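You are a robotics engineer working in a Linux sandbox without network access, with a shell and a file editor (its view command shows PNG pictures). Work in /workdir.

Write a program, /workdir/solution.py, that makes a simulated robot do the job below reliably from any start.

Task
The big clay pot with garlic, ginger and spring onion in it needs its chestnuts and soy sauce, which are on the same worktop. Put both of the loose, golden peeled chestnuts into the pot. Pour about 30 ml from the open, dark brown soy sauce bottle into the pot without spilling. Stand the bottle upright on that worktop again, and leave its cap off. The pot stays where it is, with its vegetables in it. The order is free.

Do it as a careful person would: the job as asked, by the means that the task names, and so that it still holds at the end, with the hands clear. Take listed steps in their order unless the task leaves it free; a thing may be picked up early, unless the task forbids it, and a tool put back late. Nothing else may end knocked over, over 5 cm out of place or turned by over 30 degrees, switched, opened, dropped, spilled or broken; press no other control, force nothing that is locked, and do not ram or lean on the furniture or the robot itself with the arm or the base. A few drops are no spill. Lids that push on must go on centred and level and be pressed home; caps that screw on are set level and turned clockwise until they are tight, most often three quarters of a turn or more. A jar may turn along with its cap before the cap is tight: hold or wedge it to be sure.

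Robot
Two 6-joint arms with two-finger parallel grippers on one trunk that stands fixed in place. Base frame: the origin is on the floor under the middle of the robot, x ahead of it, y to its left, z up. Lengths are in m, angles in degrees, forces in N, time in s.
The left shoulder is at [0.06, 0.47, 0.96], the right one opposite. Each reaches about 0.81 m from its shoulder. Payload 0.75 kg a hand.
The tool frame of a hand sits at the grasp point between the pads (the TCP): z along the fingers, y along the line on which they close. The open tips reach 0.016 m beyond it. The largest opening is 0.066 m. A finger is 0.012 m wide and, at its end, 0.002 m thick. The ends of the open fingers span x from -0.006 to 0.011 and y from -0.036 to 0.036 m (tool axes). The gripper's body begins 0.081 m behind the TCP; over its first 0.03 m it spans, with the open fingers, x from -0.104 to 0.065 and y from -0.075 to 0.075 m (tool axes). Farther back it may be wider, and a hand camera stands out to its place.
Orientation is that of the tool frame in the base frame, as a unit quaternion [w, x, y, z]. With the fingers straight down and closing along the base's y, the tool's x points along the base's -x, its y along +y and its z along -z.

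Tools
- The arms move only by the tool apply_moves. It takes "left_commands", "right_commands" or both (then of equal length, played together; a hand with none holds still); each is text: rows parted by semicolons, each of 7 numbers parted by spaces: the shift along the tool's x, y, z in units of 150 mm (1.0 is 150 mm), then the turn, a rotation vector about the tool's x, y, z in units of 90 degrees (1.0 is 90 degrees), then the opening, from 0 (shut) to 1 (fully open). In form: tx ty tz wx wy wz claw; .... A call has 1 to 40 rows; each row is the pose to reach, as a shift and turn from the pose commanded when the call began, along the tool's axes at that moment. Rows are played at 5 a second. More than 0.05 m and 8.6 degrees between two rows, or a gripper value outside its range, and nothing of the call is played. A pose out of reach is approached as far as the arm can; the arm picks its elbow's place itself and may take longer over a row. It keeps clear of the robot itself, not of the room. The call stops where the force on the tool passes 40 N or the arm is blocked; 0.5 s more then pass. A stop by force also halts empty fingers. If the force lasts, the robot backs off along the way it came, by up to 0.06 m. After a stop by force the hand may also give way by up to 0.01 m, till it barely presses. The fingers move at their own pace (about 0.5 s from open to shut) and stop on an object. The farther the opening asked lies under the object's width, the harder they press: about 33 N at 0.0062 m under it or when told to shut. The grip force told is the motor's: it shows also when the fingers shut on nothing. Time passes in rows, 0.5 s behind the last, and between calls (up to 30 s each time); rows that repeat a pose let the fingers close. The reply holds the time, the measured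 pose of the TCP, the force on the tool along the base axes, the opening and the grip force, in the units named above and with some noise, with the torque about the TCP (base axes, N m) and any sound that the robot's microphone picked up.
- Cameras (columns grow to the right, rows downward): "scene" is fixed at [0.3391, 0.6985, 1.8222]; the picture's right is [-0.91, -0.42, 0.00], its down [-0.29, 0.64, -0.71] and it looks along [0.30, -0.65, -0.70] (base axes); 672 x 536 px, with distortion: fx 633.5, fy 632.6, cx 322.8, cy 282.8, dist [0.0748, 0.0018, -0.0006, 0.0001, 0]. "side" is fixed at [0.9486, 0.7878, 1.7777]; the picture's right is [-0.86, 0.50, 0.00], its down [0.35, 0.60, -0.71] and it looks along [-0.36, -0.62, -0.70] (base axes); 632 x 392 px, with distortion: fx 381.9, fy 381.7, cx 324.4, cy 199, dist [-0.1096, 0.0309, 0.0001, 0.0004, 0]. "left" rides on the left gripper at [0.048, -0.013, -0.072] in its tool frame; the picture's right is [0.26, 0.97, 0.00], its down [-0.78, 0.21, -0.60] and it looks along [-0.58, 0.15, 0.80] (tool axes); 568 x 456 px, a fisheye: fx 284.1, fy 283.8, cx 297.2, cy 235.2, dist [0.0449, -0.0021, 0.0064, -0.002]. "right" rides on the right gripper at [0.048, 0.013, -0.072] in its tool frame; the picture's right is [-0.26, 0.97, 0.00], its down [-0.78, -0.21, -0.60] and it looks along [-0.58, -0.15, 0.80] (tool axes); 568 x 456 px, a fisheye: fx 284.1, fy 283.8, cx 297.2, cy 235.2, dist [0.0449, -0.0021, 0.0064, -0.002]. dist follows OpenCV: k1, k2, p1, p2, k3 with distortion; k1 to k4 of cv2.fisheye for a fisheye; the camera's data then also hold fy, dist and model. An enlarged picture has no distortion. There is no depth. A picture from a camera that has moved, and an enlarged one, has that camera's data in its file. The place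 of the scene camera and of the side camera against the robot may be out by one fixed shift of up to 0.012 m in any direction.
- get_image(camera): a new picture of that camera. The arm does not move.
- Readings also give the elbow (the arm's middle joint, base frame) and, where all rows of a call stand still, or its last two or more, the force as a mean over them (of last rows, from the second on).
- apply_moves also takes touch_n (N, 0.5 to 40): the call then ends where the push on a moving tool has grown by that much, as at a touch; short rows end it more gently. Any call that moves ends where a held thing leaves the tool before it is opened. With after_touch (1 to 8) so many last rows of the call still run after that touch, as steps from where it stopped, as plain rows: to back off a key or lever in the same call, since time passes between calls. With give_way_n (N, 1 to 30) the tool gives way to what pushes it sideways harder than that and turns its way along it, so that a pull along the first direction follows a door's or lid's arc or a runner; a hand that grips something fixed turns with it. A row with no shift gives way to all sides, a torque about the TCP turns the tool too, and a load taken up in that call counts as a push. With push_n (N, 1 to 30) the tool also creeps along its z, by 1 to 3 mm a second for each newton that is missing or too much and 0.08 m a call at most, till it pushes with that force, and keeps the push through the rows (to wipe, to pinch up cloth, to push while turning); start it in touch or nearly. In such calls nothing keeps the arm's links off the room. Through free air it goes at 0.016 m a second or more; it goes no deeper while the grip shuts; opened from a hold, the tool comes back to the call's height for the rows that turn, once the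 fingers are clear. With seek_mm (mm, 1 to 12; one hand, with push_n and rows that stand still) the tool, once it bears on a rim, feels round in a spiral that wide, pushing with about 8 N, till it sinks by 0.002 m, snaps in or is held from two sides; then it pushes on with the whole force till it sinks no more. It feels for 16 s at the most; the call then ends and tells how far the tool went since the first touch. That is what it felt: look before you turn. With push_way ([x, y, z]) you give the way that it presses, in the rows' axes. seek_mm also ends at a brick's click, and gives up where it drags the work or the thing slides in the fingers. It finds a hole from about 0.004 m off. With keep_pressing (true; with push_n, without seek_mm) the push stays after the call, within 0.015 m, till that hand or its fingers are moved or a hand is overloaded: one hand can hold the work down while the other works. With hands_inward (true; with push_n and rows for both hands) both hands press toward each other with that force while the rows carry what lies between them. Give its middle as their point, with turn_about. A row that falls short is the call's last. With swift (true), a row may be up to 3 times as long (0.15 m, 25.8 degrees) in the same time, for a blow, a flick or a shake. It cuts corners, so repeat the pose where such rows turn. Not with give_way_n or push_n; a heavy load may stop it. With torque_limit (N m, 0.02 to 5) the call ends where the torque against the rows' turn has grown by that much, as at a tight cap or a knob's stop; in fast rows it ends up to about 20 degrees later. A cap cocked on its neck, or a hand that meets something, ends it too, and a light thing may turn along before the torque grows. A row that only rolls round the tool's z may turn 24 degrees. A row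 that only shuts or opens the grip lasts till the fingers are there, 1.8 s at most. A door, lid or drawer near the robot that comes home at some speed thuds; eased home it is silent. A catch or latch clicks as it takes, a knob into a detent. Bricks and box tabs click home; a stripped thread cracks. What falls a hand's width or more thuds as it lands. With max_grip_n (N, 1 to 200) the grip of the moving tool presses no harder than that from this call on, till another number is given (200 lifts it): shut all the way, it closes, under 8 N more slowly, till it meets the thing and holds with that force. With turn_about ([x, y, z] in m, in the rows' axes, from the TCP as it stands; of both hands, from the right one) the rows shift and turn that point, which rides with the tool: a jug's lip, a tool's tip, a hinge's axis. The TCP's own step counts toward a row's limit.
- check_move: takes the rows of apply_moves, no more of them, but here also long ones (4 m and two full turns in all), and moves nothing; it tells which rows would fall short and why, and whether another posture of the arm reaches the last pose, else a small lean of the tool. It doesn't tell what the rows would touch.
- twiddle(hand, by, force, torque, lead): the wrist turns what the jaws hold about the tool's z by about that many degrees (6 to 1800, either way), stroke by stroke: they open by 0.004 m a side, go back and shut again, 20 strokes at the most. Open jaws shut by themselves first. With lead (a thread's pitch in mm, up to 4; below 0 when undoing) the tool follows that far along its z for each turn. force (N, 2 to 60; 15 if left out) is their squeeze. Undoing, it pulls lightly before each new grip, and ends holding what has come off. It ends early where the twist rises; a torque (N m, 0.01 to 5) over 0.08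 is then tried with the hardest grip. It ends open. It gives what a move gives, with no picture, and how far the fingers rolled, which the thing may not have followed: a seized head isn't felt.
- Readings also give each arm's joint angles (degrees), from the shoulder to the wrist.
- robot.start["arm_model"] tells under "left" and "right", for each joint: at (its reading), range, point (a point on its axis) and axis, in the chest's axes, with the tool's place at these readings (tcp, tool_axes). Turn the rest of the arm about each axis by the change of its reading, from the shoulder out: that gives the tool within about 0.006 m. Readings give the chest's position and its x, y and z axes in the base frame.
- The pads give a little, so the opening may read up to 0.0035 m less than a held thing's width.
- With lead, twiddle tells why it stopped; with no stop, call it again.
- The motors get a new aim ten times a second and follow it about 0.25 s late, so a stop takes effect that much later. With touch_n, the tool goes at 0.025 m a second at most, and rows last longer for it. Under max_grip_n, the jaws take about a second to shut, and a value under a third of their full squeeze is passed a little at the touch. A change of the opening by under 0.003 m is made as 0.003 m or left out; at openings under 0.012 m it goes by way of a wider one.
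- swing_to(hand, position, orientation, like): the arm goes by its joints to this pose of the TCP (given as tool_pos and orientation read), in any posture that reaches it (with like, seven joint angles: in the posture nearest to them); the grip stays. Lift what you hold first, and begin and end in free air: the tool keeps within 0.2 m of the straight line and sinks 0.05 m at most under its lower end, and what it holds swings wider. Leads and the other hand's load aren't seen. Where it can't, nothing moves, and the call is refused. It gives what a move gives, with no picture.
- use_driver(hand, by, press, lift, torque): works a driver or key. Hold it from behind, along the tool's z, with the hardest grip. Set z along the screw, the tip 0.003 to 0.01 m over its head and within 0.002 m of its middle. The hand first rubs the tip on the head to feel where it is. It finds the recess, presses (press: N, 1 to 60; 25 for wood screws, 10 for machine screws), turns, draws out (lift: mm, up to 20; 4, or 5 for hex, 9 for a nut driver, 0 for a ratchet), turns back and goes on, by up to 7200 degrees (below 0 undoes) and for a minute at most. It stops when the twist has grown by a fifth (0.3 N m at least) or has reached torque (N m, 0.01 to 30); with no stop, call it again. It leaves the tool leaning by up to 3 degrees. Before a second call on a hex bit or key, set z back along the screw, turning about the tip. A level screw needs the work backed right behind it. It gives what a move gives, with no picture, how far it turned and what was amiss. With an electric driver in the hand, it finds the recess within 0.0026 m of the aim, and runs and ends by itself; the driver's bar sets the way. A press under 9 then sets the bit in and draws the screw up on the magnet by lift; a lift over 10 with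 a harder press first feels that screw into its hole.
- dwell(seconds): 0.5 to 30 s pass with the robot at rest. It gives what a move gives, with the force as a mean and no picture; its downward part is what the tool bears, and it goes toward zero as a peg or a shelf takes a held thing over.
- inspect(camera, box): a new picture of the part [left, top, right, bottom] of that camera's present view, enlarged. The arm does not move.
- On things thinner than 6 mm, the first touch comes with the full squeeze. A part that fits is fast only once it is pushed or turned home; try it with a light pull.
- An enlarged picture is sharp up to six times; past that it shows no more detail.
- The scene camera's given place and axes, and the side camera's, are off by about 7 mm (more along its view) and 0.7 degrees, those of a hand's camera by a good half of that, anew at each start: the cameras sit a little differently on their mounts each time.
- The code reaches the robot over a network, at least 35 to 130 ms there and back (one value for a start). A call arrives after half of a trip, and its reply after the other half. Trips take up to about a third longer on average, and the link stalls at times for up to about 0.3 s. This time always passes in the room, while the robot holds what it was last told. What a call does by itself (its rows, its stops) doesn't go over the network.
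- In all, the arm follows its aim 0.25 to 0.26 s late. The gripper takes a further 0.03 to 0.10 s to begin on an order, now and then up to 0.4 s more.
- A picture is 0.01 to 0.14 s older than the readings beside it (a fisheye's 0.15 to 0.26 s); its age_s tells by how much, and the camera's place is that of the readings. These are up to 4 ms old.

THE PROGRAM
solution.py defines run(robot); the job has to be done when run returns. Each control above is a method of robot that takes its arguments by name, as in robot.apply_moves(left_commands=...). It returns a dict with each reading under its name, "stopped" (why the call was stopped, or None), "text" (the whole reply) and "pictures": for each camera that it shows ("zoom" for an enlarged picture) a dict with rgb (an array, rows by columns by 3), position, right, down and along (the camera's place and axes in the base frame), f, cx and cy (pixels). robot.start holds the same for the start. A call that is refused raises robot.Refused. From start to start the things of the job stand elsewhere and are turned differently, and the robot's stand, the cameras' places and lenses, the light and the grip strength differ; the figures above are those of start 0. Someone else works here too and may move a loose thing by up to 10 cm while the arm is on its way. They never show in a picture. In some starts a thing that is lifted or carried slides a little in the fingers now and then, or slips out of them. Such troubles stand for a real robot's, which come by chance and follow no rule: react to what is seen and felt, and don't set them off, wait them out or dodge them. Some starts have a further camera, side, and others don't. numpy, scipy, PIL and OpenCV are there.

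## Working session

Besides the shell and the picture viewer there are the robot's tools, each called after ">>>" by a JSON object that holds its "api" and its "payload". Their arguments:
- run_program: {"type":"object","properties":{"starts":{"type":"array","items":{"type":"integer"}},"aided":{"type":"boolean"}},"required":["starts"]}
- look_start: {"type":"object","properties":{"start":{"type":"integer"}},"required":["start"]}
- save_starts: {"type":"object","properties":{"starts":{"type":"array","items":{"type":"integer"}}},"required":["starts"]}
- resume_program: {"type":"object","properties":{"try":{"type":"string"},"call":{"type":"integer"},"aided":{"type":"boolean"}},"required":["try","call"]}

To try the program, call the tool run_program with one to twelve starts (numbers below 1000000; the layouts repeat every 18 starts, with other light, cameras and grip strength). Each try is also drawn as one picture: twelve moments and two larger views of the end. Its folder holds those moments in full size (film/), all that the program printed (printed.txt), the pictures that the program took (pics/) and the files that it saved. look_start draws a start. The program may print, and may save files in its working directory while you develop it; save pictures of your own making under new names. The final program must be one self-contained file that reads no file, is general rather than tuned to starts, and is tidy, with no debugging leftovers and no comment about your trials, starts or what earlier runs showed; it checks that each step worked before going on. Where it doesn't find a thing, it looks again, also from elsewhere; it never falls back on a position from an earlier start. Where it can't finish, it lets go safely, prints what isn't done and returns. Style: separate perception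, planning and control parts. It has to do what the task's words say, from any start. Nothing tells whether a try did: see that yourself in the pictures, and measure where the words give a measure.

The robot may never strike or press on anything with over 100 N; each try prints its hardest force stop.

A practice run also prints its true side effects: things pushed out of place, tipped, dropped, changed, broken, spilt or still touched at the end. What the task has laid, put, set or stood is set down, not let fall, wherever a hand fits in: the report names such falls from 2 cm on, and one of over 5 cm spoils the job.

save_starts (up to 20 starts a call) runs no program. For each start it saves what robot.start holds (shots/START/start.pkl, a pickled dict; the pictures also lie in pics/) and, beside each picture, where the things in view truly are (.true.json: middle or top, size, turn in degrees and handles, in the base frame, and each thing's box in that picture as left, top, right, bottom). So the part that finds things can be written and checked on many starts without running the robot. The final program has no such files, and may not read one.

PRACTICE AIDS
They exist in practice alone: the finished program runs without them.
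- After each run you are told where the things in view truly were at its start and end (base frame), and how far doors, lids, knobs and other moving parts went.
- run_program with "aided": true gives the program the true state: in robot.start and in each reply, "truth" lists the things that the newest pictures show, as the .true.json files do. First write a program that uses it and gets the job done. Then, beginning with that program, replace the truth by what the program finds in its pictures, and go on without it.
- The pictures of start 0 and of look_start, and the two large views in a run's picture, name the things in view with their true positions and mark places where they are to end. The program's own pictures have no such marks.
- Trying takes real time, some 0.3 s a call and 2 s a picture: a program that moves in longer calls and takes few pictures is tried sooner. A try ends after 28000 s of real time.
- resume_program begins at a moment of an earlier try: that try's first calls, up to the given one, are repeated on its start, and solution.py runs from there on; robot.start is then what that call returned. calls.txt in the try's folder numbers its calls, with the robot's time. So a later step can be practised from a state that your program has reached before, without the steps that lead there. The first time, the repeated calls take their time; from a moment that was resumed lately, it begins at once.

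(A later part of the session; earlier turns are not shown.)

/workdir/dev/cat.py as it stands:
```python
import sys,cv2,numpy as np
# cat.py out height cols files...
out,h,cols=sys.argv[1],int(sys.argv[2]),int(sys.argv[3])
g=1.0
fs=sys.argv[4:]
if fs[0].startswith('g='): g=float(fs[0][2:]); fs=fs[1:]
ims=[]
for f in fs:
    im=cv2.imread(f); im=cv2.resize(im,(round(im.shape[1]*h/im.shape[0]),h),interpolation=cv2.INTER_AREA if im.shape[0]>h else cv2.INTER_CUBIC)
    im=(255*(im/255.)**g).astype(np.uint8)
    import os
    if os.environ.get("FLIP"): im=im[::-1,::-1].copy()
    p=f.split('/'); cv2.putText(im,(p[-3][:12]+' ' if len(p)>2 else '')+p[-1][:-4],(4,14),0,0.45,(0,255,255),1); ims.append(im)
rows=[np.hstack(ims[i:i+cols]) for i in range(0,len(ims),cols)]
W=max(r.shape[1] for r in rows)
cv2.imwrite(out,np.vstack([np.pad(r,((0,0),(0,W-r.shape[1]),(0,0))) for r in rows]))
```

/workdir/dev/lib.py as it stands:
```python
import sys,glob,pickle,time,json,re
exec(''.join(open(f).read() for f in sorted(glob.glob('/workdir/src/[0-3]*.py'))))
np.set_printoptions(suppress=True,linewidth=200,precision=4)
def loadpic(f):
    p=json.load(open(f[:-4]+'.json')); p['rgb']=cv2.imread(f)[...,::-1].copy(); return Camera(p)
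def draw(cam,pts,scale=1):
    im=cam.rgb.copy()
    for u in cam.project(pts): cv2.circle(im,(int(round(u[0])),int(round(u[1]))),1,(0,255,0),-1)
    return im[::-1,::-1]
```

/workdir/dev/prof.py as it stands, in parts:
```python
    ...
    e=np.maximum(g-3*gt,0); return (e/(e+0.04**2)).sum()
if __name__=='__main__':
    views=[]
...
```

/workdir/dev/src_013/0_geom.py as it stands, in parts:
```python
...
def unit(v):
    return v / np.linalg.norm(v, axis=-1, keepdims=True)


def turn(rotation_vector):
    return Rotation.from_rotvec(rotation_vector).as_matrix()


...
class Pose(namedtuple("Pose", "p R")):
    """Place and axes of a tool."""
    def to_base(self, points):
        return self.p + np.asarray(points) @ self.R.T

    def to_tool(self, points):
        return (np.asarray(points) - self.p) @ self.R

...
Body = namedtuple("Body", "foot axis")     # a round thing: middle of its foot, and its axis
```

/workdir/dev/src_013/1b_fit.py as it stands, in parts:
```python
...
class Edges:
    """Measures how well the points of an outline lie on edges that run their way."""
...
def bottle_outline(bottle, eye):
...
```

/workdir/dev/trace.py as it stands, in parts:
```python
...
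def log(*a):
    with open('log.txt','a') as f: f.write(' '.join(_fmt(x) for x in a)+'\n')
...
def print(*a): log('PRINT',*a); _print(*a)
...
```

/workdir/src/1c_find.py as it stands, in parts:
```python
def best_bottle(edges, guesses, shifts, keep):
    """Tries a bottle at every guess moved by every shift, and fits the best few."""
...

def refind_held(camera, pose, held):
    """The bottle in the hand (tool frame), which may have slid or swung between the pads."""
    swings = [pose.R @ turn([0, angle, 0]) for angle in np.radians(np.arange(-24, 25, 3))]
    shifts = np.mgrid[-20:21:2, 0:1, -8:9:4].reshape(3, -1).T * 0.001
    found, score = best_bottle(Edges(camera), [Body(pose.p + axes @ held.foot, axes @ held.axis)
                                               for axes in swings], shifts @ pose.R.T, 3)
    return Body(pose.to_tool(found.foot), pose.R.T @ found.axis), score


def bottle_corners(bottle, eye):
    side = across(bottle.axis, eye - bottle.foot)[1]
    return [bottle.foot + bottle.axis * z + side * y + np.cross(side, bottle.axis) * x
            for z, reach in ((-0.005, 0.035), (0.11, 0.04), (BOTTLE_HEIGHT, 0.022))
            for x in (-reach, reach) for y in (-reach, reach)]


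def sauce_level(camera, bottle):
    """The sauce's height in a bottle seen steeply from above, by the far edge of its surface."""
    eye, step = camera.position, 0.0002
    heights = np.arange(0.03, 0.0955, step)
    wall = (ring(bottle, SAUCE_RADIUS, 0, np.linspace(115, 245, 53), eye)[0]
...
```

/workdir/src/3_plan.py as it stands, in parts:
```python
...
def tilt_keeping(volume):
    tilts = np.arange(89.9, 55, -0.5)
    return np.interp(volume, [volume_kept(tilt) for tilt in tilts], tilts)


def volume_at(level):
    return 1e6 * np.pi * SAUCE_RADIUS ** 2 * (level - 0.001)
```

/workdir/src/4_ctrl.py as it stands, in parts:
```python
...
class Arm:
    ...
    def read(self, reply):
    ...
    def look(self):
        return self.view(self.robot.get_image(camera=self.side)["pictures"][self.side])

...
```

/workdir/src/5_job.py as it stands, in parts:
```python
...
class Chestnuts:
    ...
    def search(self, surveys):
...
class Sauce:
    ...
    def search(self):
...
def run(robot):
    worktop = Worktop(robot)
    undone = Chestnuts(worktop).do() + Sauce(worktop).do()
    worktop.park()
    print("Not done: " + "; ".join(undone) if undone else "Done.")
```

```bash
cd /workdir && cat > dev/pours.py <<'EOF'
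# pours.py RUNGLOB : tilt:area sequences and levels of every pour
import sys,re,glob
exec(open('/workdir/dev/lib.py').read())
for d in sorted(glob.glob('/workdir/runs/'+sys.argv[1]+'*')):
    seq=None; lev=[]
    for l in open(d+'/log.txt'):
        if l.startswith('== pour'):
            v=float(l.split()[4]); seq=[]; print('\n',d[14:],'vol %.1f exp %.2f'%(v,tilt_keeping(v)),end=': '); last=None
        elif l.startswith('== stand') and seq is not None:
            k=[i for i,s in enumerate(seq) if ':' in s]
            print(' '.join(s for i,s in enumerate(seq) if (k and i>=k[-1]-3) or (':' in s and not s.endswith(':0'))),end=' => '); seq=None
        elif seq is not None:
            m=re.search(r' T([\d.]+)',l)
            if m: seq.append(m.group(1))
            m=re.search(r'dark_area -> ([\d.]+)',l)
            if m and seq: seq[-1]+=':%.0f'%float(m.group(1))
        else:
            m=re.search(r'sauce_level ([\d.]+)',l)
            if m: print('%.1f'%volume_at(float(m.group(1))),end=' ')
    print()
EOF
python3 dev/pours.py 014; ls runs/014_start122/pics/*zoom.png | sed 's/.*\///; s/_zoom.png//' | tr '\n' ' '
```

```text
147.5 142.5 147.1 
 014_start110 vol 147.3 exp 83.75: 83.66:0 84.23:0 84.52:1 84.76:6 85.37 86.29 87.16 87.07 86.16 86.71 79.66 => 123.1 101.6 123.1 
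 014_start110 vol 123.1 exp 85.39: 80.11:1 80.80:0 81.46:0 81.99:7 82.02 74.79 => 
157.6 158.1 
 014_start111 vol 157.8 exp 83.03: 83.98:0 83.98:0 84.50:0 84.93:46 85.58 86.62 79.66 => 130.2 130.2 129.8 129.8 115.1 161.0 129.8 129.8 129.8 130.7 
157.6 157.6 
 014_start122 vol 157.6 exp 83.05: 54.59 73.13 73.40 77.52:14 78.65 78.72 79.17 72.10 => 157.6 157.6 
 014_start122 vol 157.6 exp 83.05: 77.44:3 82.09:0 82.42:0 82.33:0 83.19:47 83.85 84.36 85.15 85.11 84.99 84.71 77.68 => 138.2 138.2 
 014_start122 vol 138.2 exp 84.37: 74.62 79.19:0 79.72:0 80.80:57 80.66 81.19 81.19 81.19 81.19 81.23 80.44 73.49 => 138.2 138.2 
 014_start122 vol 138.2 exp 84.37: 79.50:4 79.86:0 81.04:1 81.88:27 82.05 74.86 => 138.2 138.2 
 014_start122 vol 138.2 exp 84.37: 74.09 75.10 78.50:4 79.56:27 79.63 79.72 72.97 => 137.8 138.2 
 014_start122 vol 138.0 exp 84.38: 75.04 78.70:0 79.82:0 80.18:15 80.80 73.56 => 137.8 138.2 
 014_start122 vol 138.0 exp 84.38: 54.76 74.29 74.65 78.99:10 79.16 72.20 => 137.8 138.2 
 014_start122 vol 138.0 exp 84.38: 54.66 74.39 74.66 79.22:40 79.22 79.30 72.43 => 
164.8 164.8 
 014_start124 vol 164.8 exp 82.56: 77.22:1 83.71:0 83.93:0 84.32:0 85.12:141 85.82 86.40 86.81 79.80 => 129.0 117.2 129.0 
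134 137 166 169 192 195 224 226 228 230 232 234 236 238 240 242 245 247 249 251 276 279 306 308 310 312 338 341 368 370 372 374 376 378 398 401 428 430 432 452 455 481 483 485 487 507 510 536 538 558 561 587 589 
```

```bash
cd /workdir && P=runs/014_start122/pics; Q=runs/014_start110/pics; ls $Q/*zoom.png | sed 's/.*\///; s/_zoom.png//' | tr '\n' ' '; FLIP=1 python3 dev/cat.py dev/v.png 420 4 $P/166_zoom.png $P/169_zoom.png $P/310_zoom.png $P/312_zoom.png $P/247_zoom.png $P/249_zoom.png $P/587_zoom.png $P/589_zoom.png
```

```text
132 135 139 168 170 172 174 176 178 180 182 185 187 189 191 193 195 197 199 227 230 234 261 263 265 267 269 
```

View /workdir/dev/v.png

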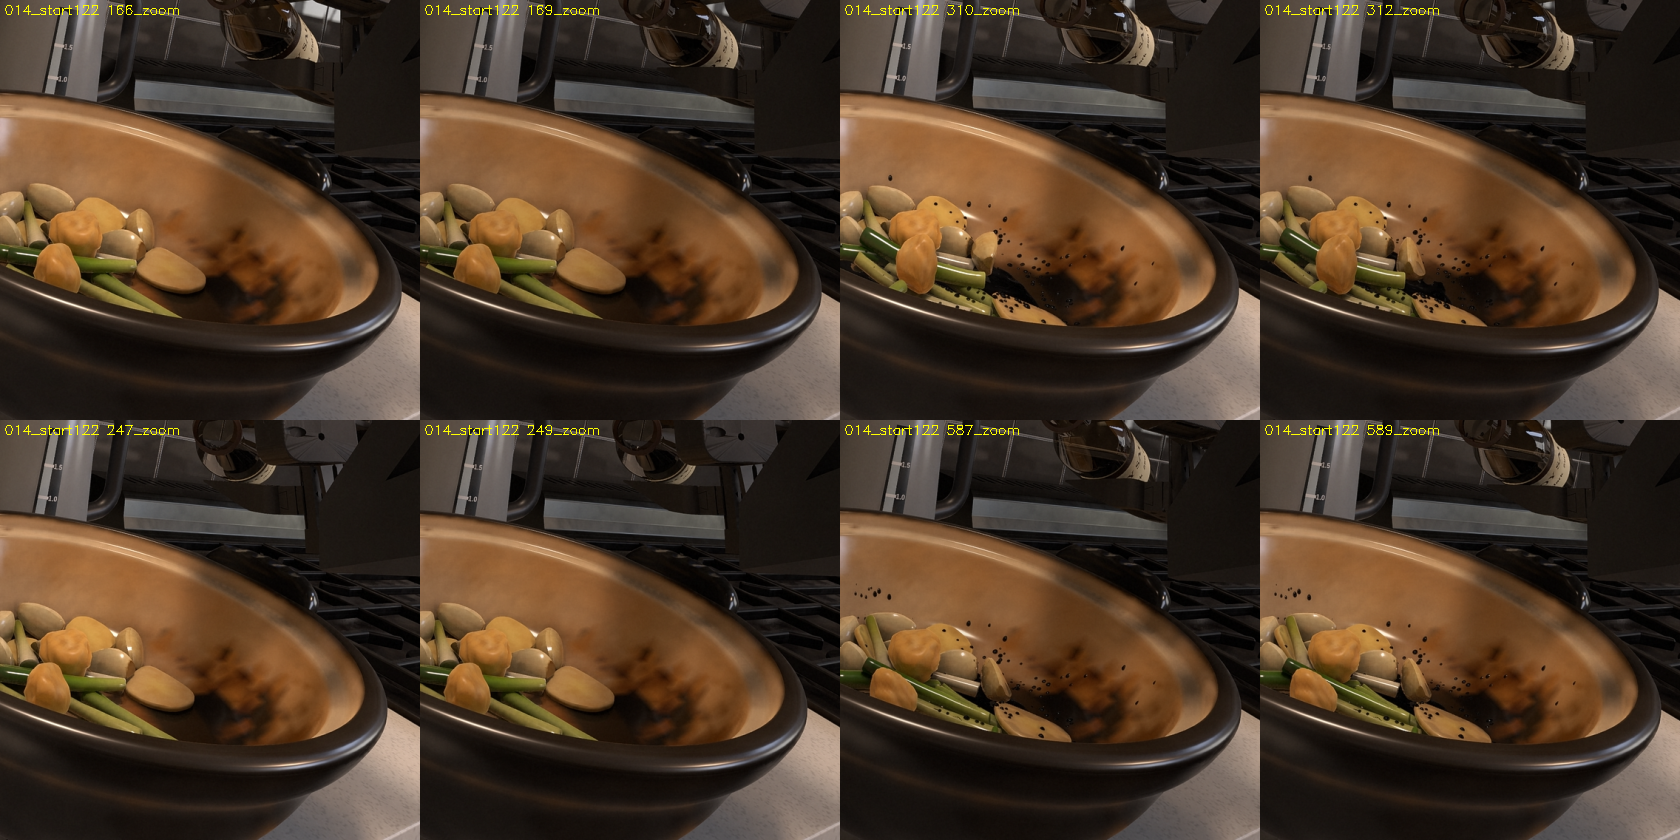

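```bash
cd /workdir && P=runs/014_start122/pics; Q=runs/014_start110/pics; for r in 111 124; do ls runs/014_start$r/pics/*zoom.png | sed 's/.*\///; s/_zoom.png//' | tr '\n' ' '; echo; done; cat > dev/seqs.py <<'EOF'
import glob,json,re,os
def pour_seqs(d):
    """lists of zoom files that were taken by the watcher (consecutive, after a left picture)"""
    fs=sorted(glob.glob(d+'/pics/*.png')); out=[]; cur=None
    for f in fs:
        k=f.split('_')[-1][:-4]
        if k=='zoom' and cur is not None: cur.append(f)
        elif k=='left': 
            if cur: out.append(cur)
            cur=[]
        else:
            if cur: out.append(cur)
            cur=None
    return out
EOF
python3 - <<'EOF'
exec(open('/workdir/dev/seqs.py').read())
import subprocess
fs=[pour_seqs('runs/014_start122')[1][-1],pour_seqs('runs/014_start111')[0][-1],pour_seqs('runs/014_start124')[0][-1],pour_seqs('runs/014_start110')[0][-1],pour_seqs('runs/014_start110')[0][-2],pour_seqs('runs/014_start110')[1][-1],'runs/013_start0/pics/250_zoom.png','runs/013_start0/pics/257_zoom.png']
subprocess.run('FLIP=1 python3 dev/cat.py dev/v.png 420 4 '+' '.join(fs),shell=True)
EOF
```

```text
082 086 119 121 124 126 128 130 132 134 137 139 141 143 145 147 149 152 154 156 158 180 190 201 211 214 217 227 237 247 250 
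082 086 116 118 121 123 125 127 129 131 134 136 138 140 142 144 147 149 151 153 155 157 182 185 188 
```

View /workdir/dev/v.png

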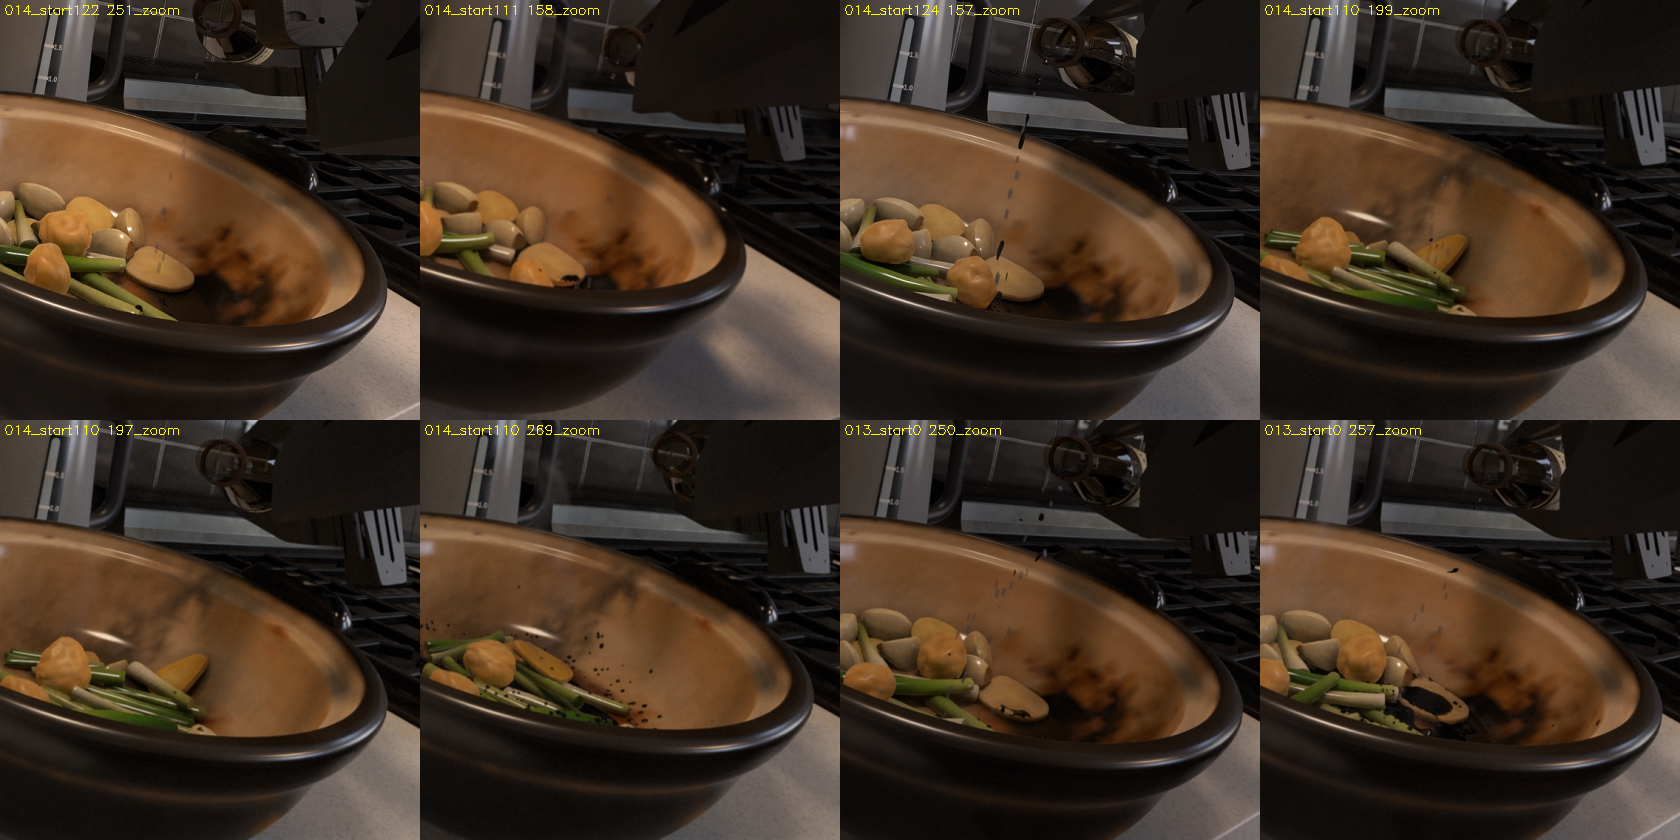

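```bash
cd /workdir && cat > dev/t9.py <<'EOF'
# in-hand fits with a wide search
exec(open('/workdir/dev/lib.py').read())
def held_cam(f,mount):
    c=loadpic(f); side='right'
    M=np.array([[-0.26,0.97,0.0],[-0.78,-0.21,-0.60],[-0.58,-0.15,0.80]]).T; M=Rotation.from_matrix(M).as_matrix()
    R=c.axes@M.T; p=c.position-R@np.array([.048,.013,-.072]); c.position=c.position+R@mount
    return c,Pose(p,R)
def mount_of(d):
    ms=[(float(m.group(2)),np.array([float(x) for x in m.group(1).split()])) for m in re.finditer(r'pic(?:ture)? right.*\n\s+mount_error \(\[([^\]]*)\], ([\d.]+)',open(d+'/log.txt').read().replace('get_image','pic'))]
    return max(ms,key=lambda x:x[0])[1]
if __name__=='__main__':
  out=[]
  for d,ns in (('runs/014_start110',(160,162,165,209,213,253,256,259,274,277,286,294)),):
    mount=mount_of(d)
    for n in ns:
        c,pose=held_cam(f'{d}/pics/{n:03d}_right.png',mount)
        held=Body(np.array([.078,0,.012]),unit(np.array([-.966,0,-.258])))
        t=time.time(); h,s=refind_held(c,pose,held)
        print(n,h.foot*1000,h.axis,'%.3f'%s,'%.1fs'%(time.time()-t))
        b=Body(pose.to_base(h.foot),pose.R@h.axis)
        out.append(cv2.resize(draw(c,bottle_outline(b,c.position)[0]),None,fx=.75,fy=.75))
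  cv2.imwrite('dev/v.png',np.vstack([np.hstack(out[i:i+4]) for i in range(0,len(out),4)])[...,::-1])
EOF
python3 - <<'EOF'
def sub(f,a,b):
    s=open(f).read(); assert s.count(a)==1,(f,a,s.count(a)); open(f,'w').write(s.replace(a,b))
f='/workdir/src/1c_find.py'
s=open(f).read(); i=s.index('def refind_held'); j=s.index('def bottle_corners')
open(f,'w').write(s[:i]+'''def refind_held(camera, pose, held):
    """The bottle in the hand (tool frame), which may have slid or swung between the pads."""
    edges, found = Edges(camera), []
    pinch = held.foot + held.axis * grip_height(held)
    heights = np.arange(0.04, 0.15, 0.0025)
    for angle in np.radians(np.arange(-27, 28, 3)):
        axis = turn([0, angle, 0]) @ held.axis
        for height in heights:
            found.append(Body(pose.to_base(pinch - axis * height), pose.R @ axis))
    shifts = np.outer([-0.008, -0.004, 0, 0.004, 0.008], pose.R[:, 2])
    bottle, score = best_bottle(edges, found, shifts, 4)
    return Body(pose.to_tool(bottle.foot), pose.R.T @ bottle.axis), score


def grip_height(held):
    """How far over its foot a bottle is held."""
    return -held.foot @ held.axis


'''+s[j:])
EOF
python3 dev/t9.py
```

```text
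160 [80.889   1.6505 14.1836] [-0.9633 -0.0178 -0.268 ] 0.575 1.5s
162 [80.6602  1.5734 14.3384] [-0.9627 -0.0173 -0.2701] 0.629 1.5s
165 [80.6943  1.547  13.973 ] [-0.9634 -0.0179 -0.2675] 0.551 1.6s
209 [80.779   1.653  13.6236] [-0.964  -0.0182 -0.2653] 0.555 1.5s
213 [82.766   3.4925 16.3713] [-0.955  -0.0365 -0.2945] 0.434 1.5s
253 [115.9488   1.9987  21.8342] [-0.9572 -0.0164 -0.2888] 0.437 1.5s
256 [115.5933   0.9583  22.6354] [-0.9556 -0.0086 -0.2945] 0.442 1.5s
259 [115.7628   1.2172  22.0903] [-0.9565 -0.0106 -0.2915] 0.449 1.5s
274 [115.4774   0.6871  23.0647] [-0.9547 -0.0074 -0.2974] 0.418 1.5s
277 [116.1109   2.0881  21.7799] [-0.957  -0.0177 -0.2897] 0.462 1.5s
286 [105.9282   2.7229  20.3789] [-0.9528 -0.0273 -0.3024] 0.460 1.6s
294 [102.7171   2.6711  38.9434] [-0.8746 -0.0188 -0.4844] 0.392 1.5s
```

View /workdir/dev/v.png

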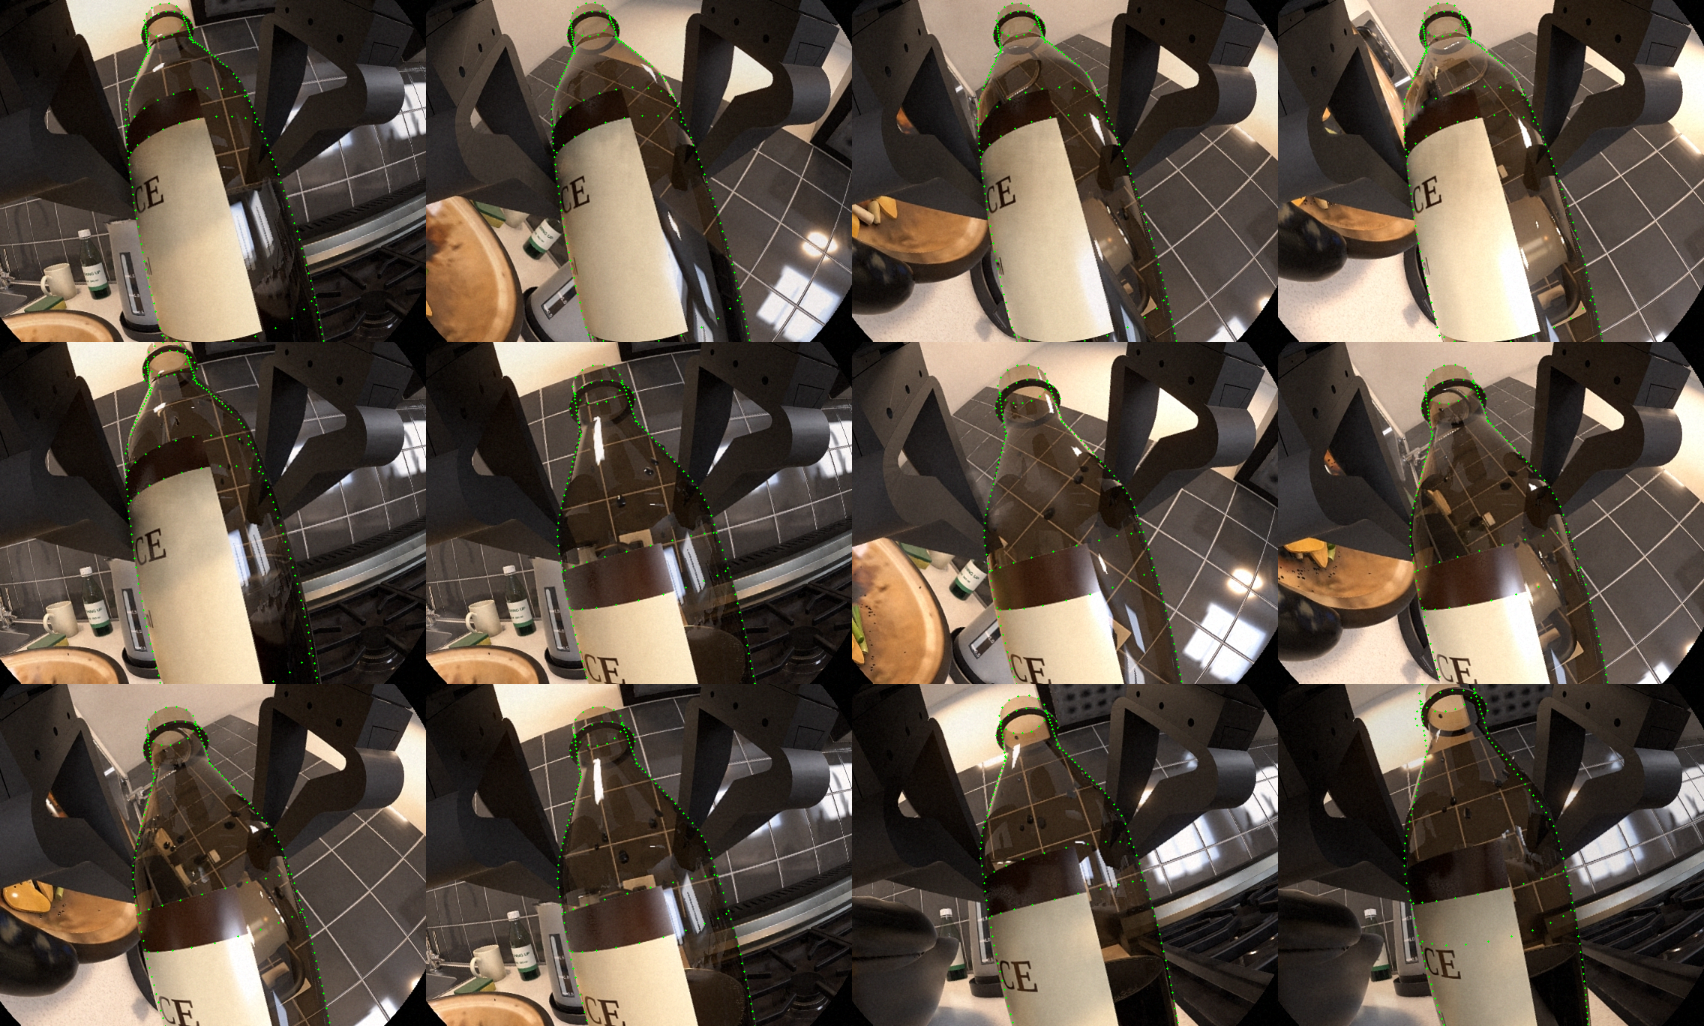

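```bash
cd /workdir && P=runs/014_start111/pics; ls $P/*_right.png | sed 's/.*\///; s/_right.png//' | tr '\n' ' '; FLIP=1 python3 dev/cat.py dev/v.png 456 4 $P/179_right.png $P/180_zoom.png $P/183_right.png $P/193_right.png $P/213_right.png $P/214_zoom.png $P/216_right.png $P/217_zoom.png
```

```text
000 025 027 074 076 079 081 085 093 098 103 106 111 114 117 164 167 179 182 185 187 189 193 195 197 200 203 205 208 210 213 216 219 222 224 226 229 232 234 236 239 242 244 246 249 [ WARN:0@0.101] global loadsave.cpp:275 findDecoder imread_('runs/014_start111/pics/183_right.png'): can't open/read file: check file path/integrity
Traceback (most recent call last):
  File "/workdir/dev/cat.py", line 9, in <module>
    im=cv2.imread(f); im=cv2.resize(im,(round(im.shape[1]*h/im.shape[0]),h),interpolation=cv2.INTER_AREA if im.shape[0]>h else cv2.INTER_CUBIC)
                                              ^^^^^^^^
AttributeError: 'NoneType' object has no attribute 'shape'
```

View /workdir/dev/v.png

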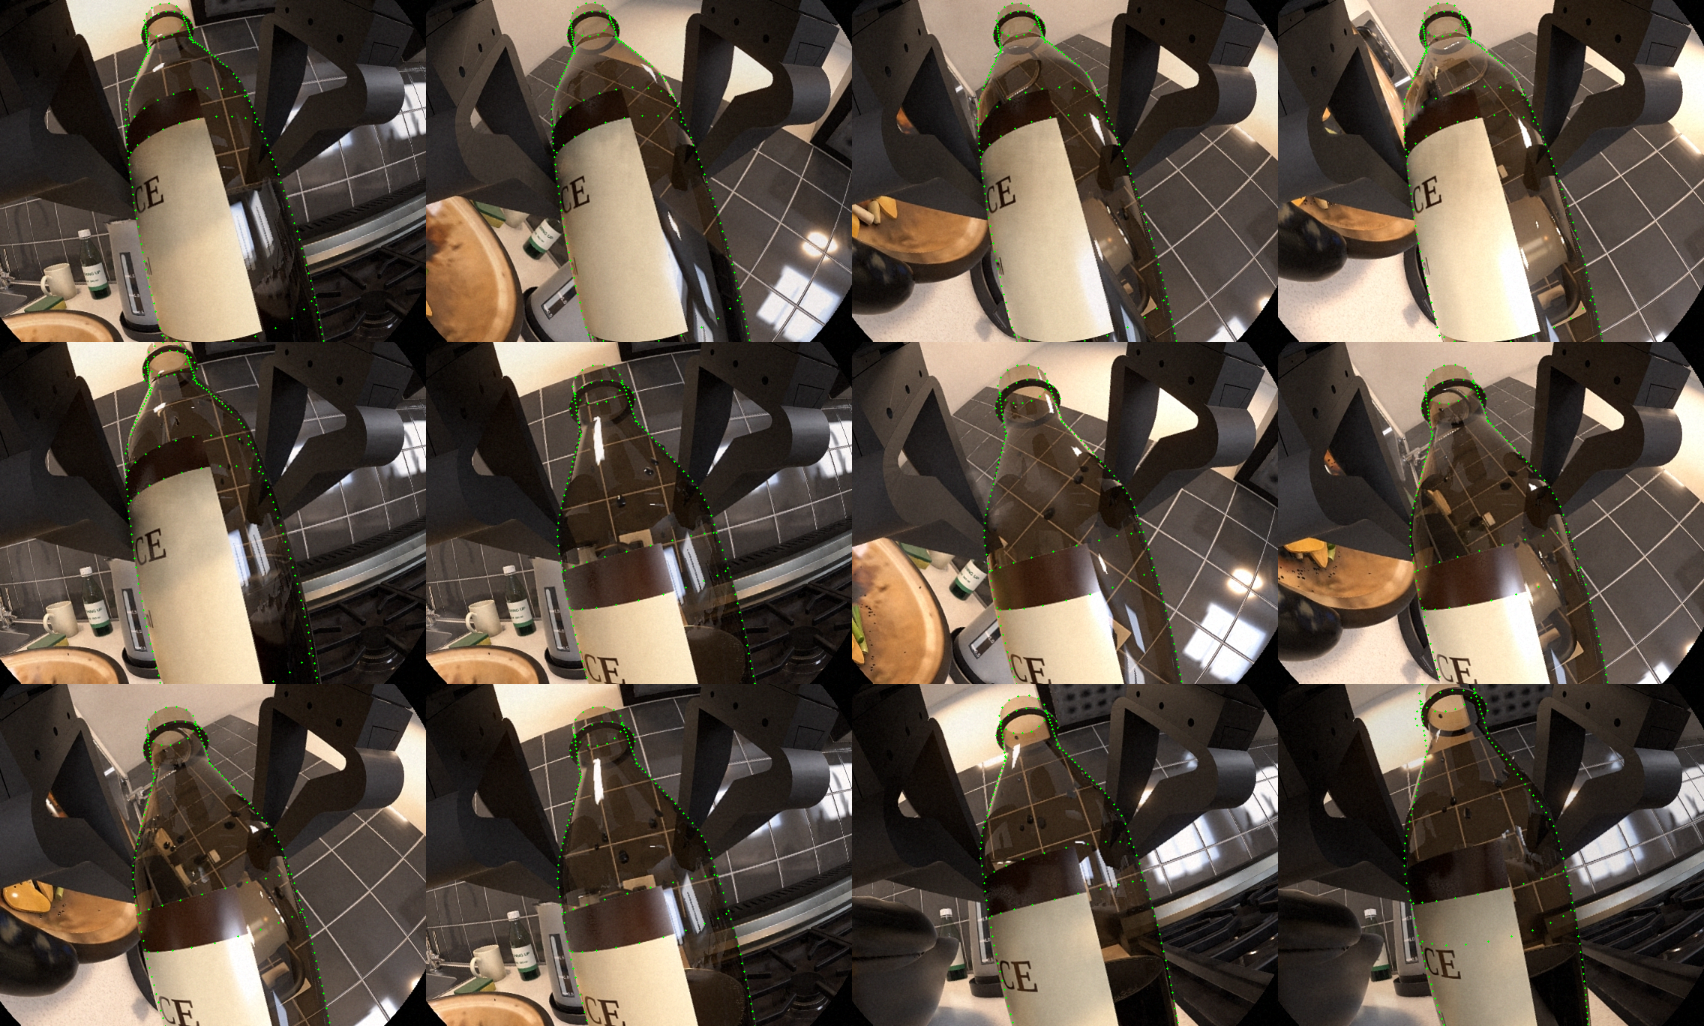

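```bash
cd /workdir && P=runs/014_start111/pics; FLIP=1 python3 dev/cat.py dev/v.png 400 4 $P/179_right.png $P/180_zoom.png $P/182_right.png $P/193_right.png $P/213_right.png $P/214_zoom.png $P/216_right.png $P/217_zoom.png
```

```text
(no output)
```

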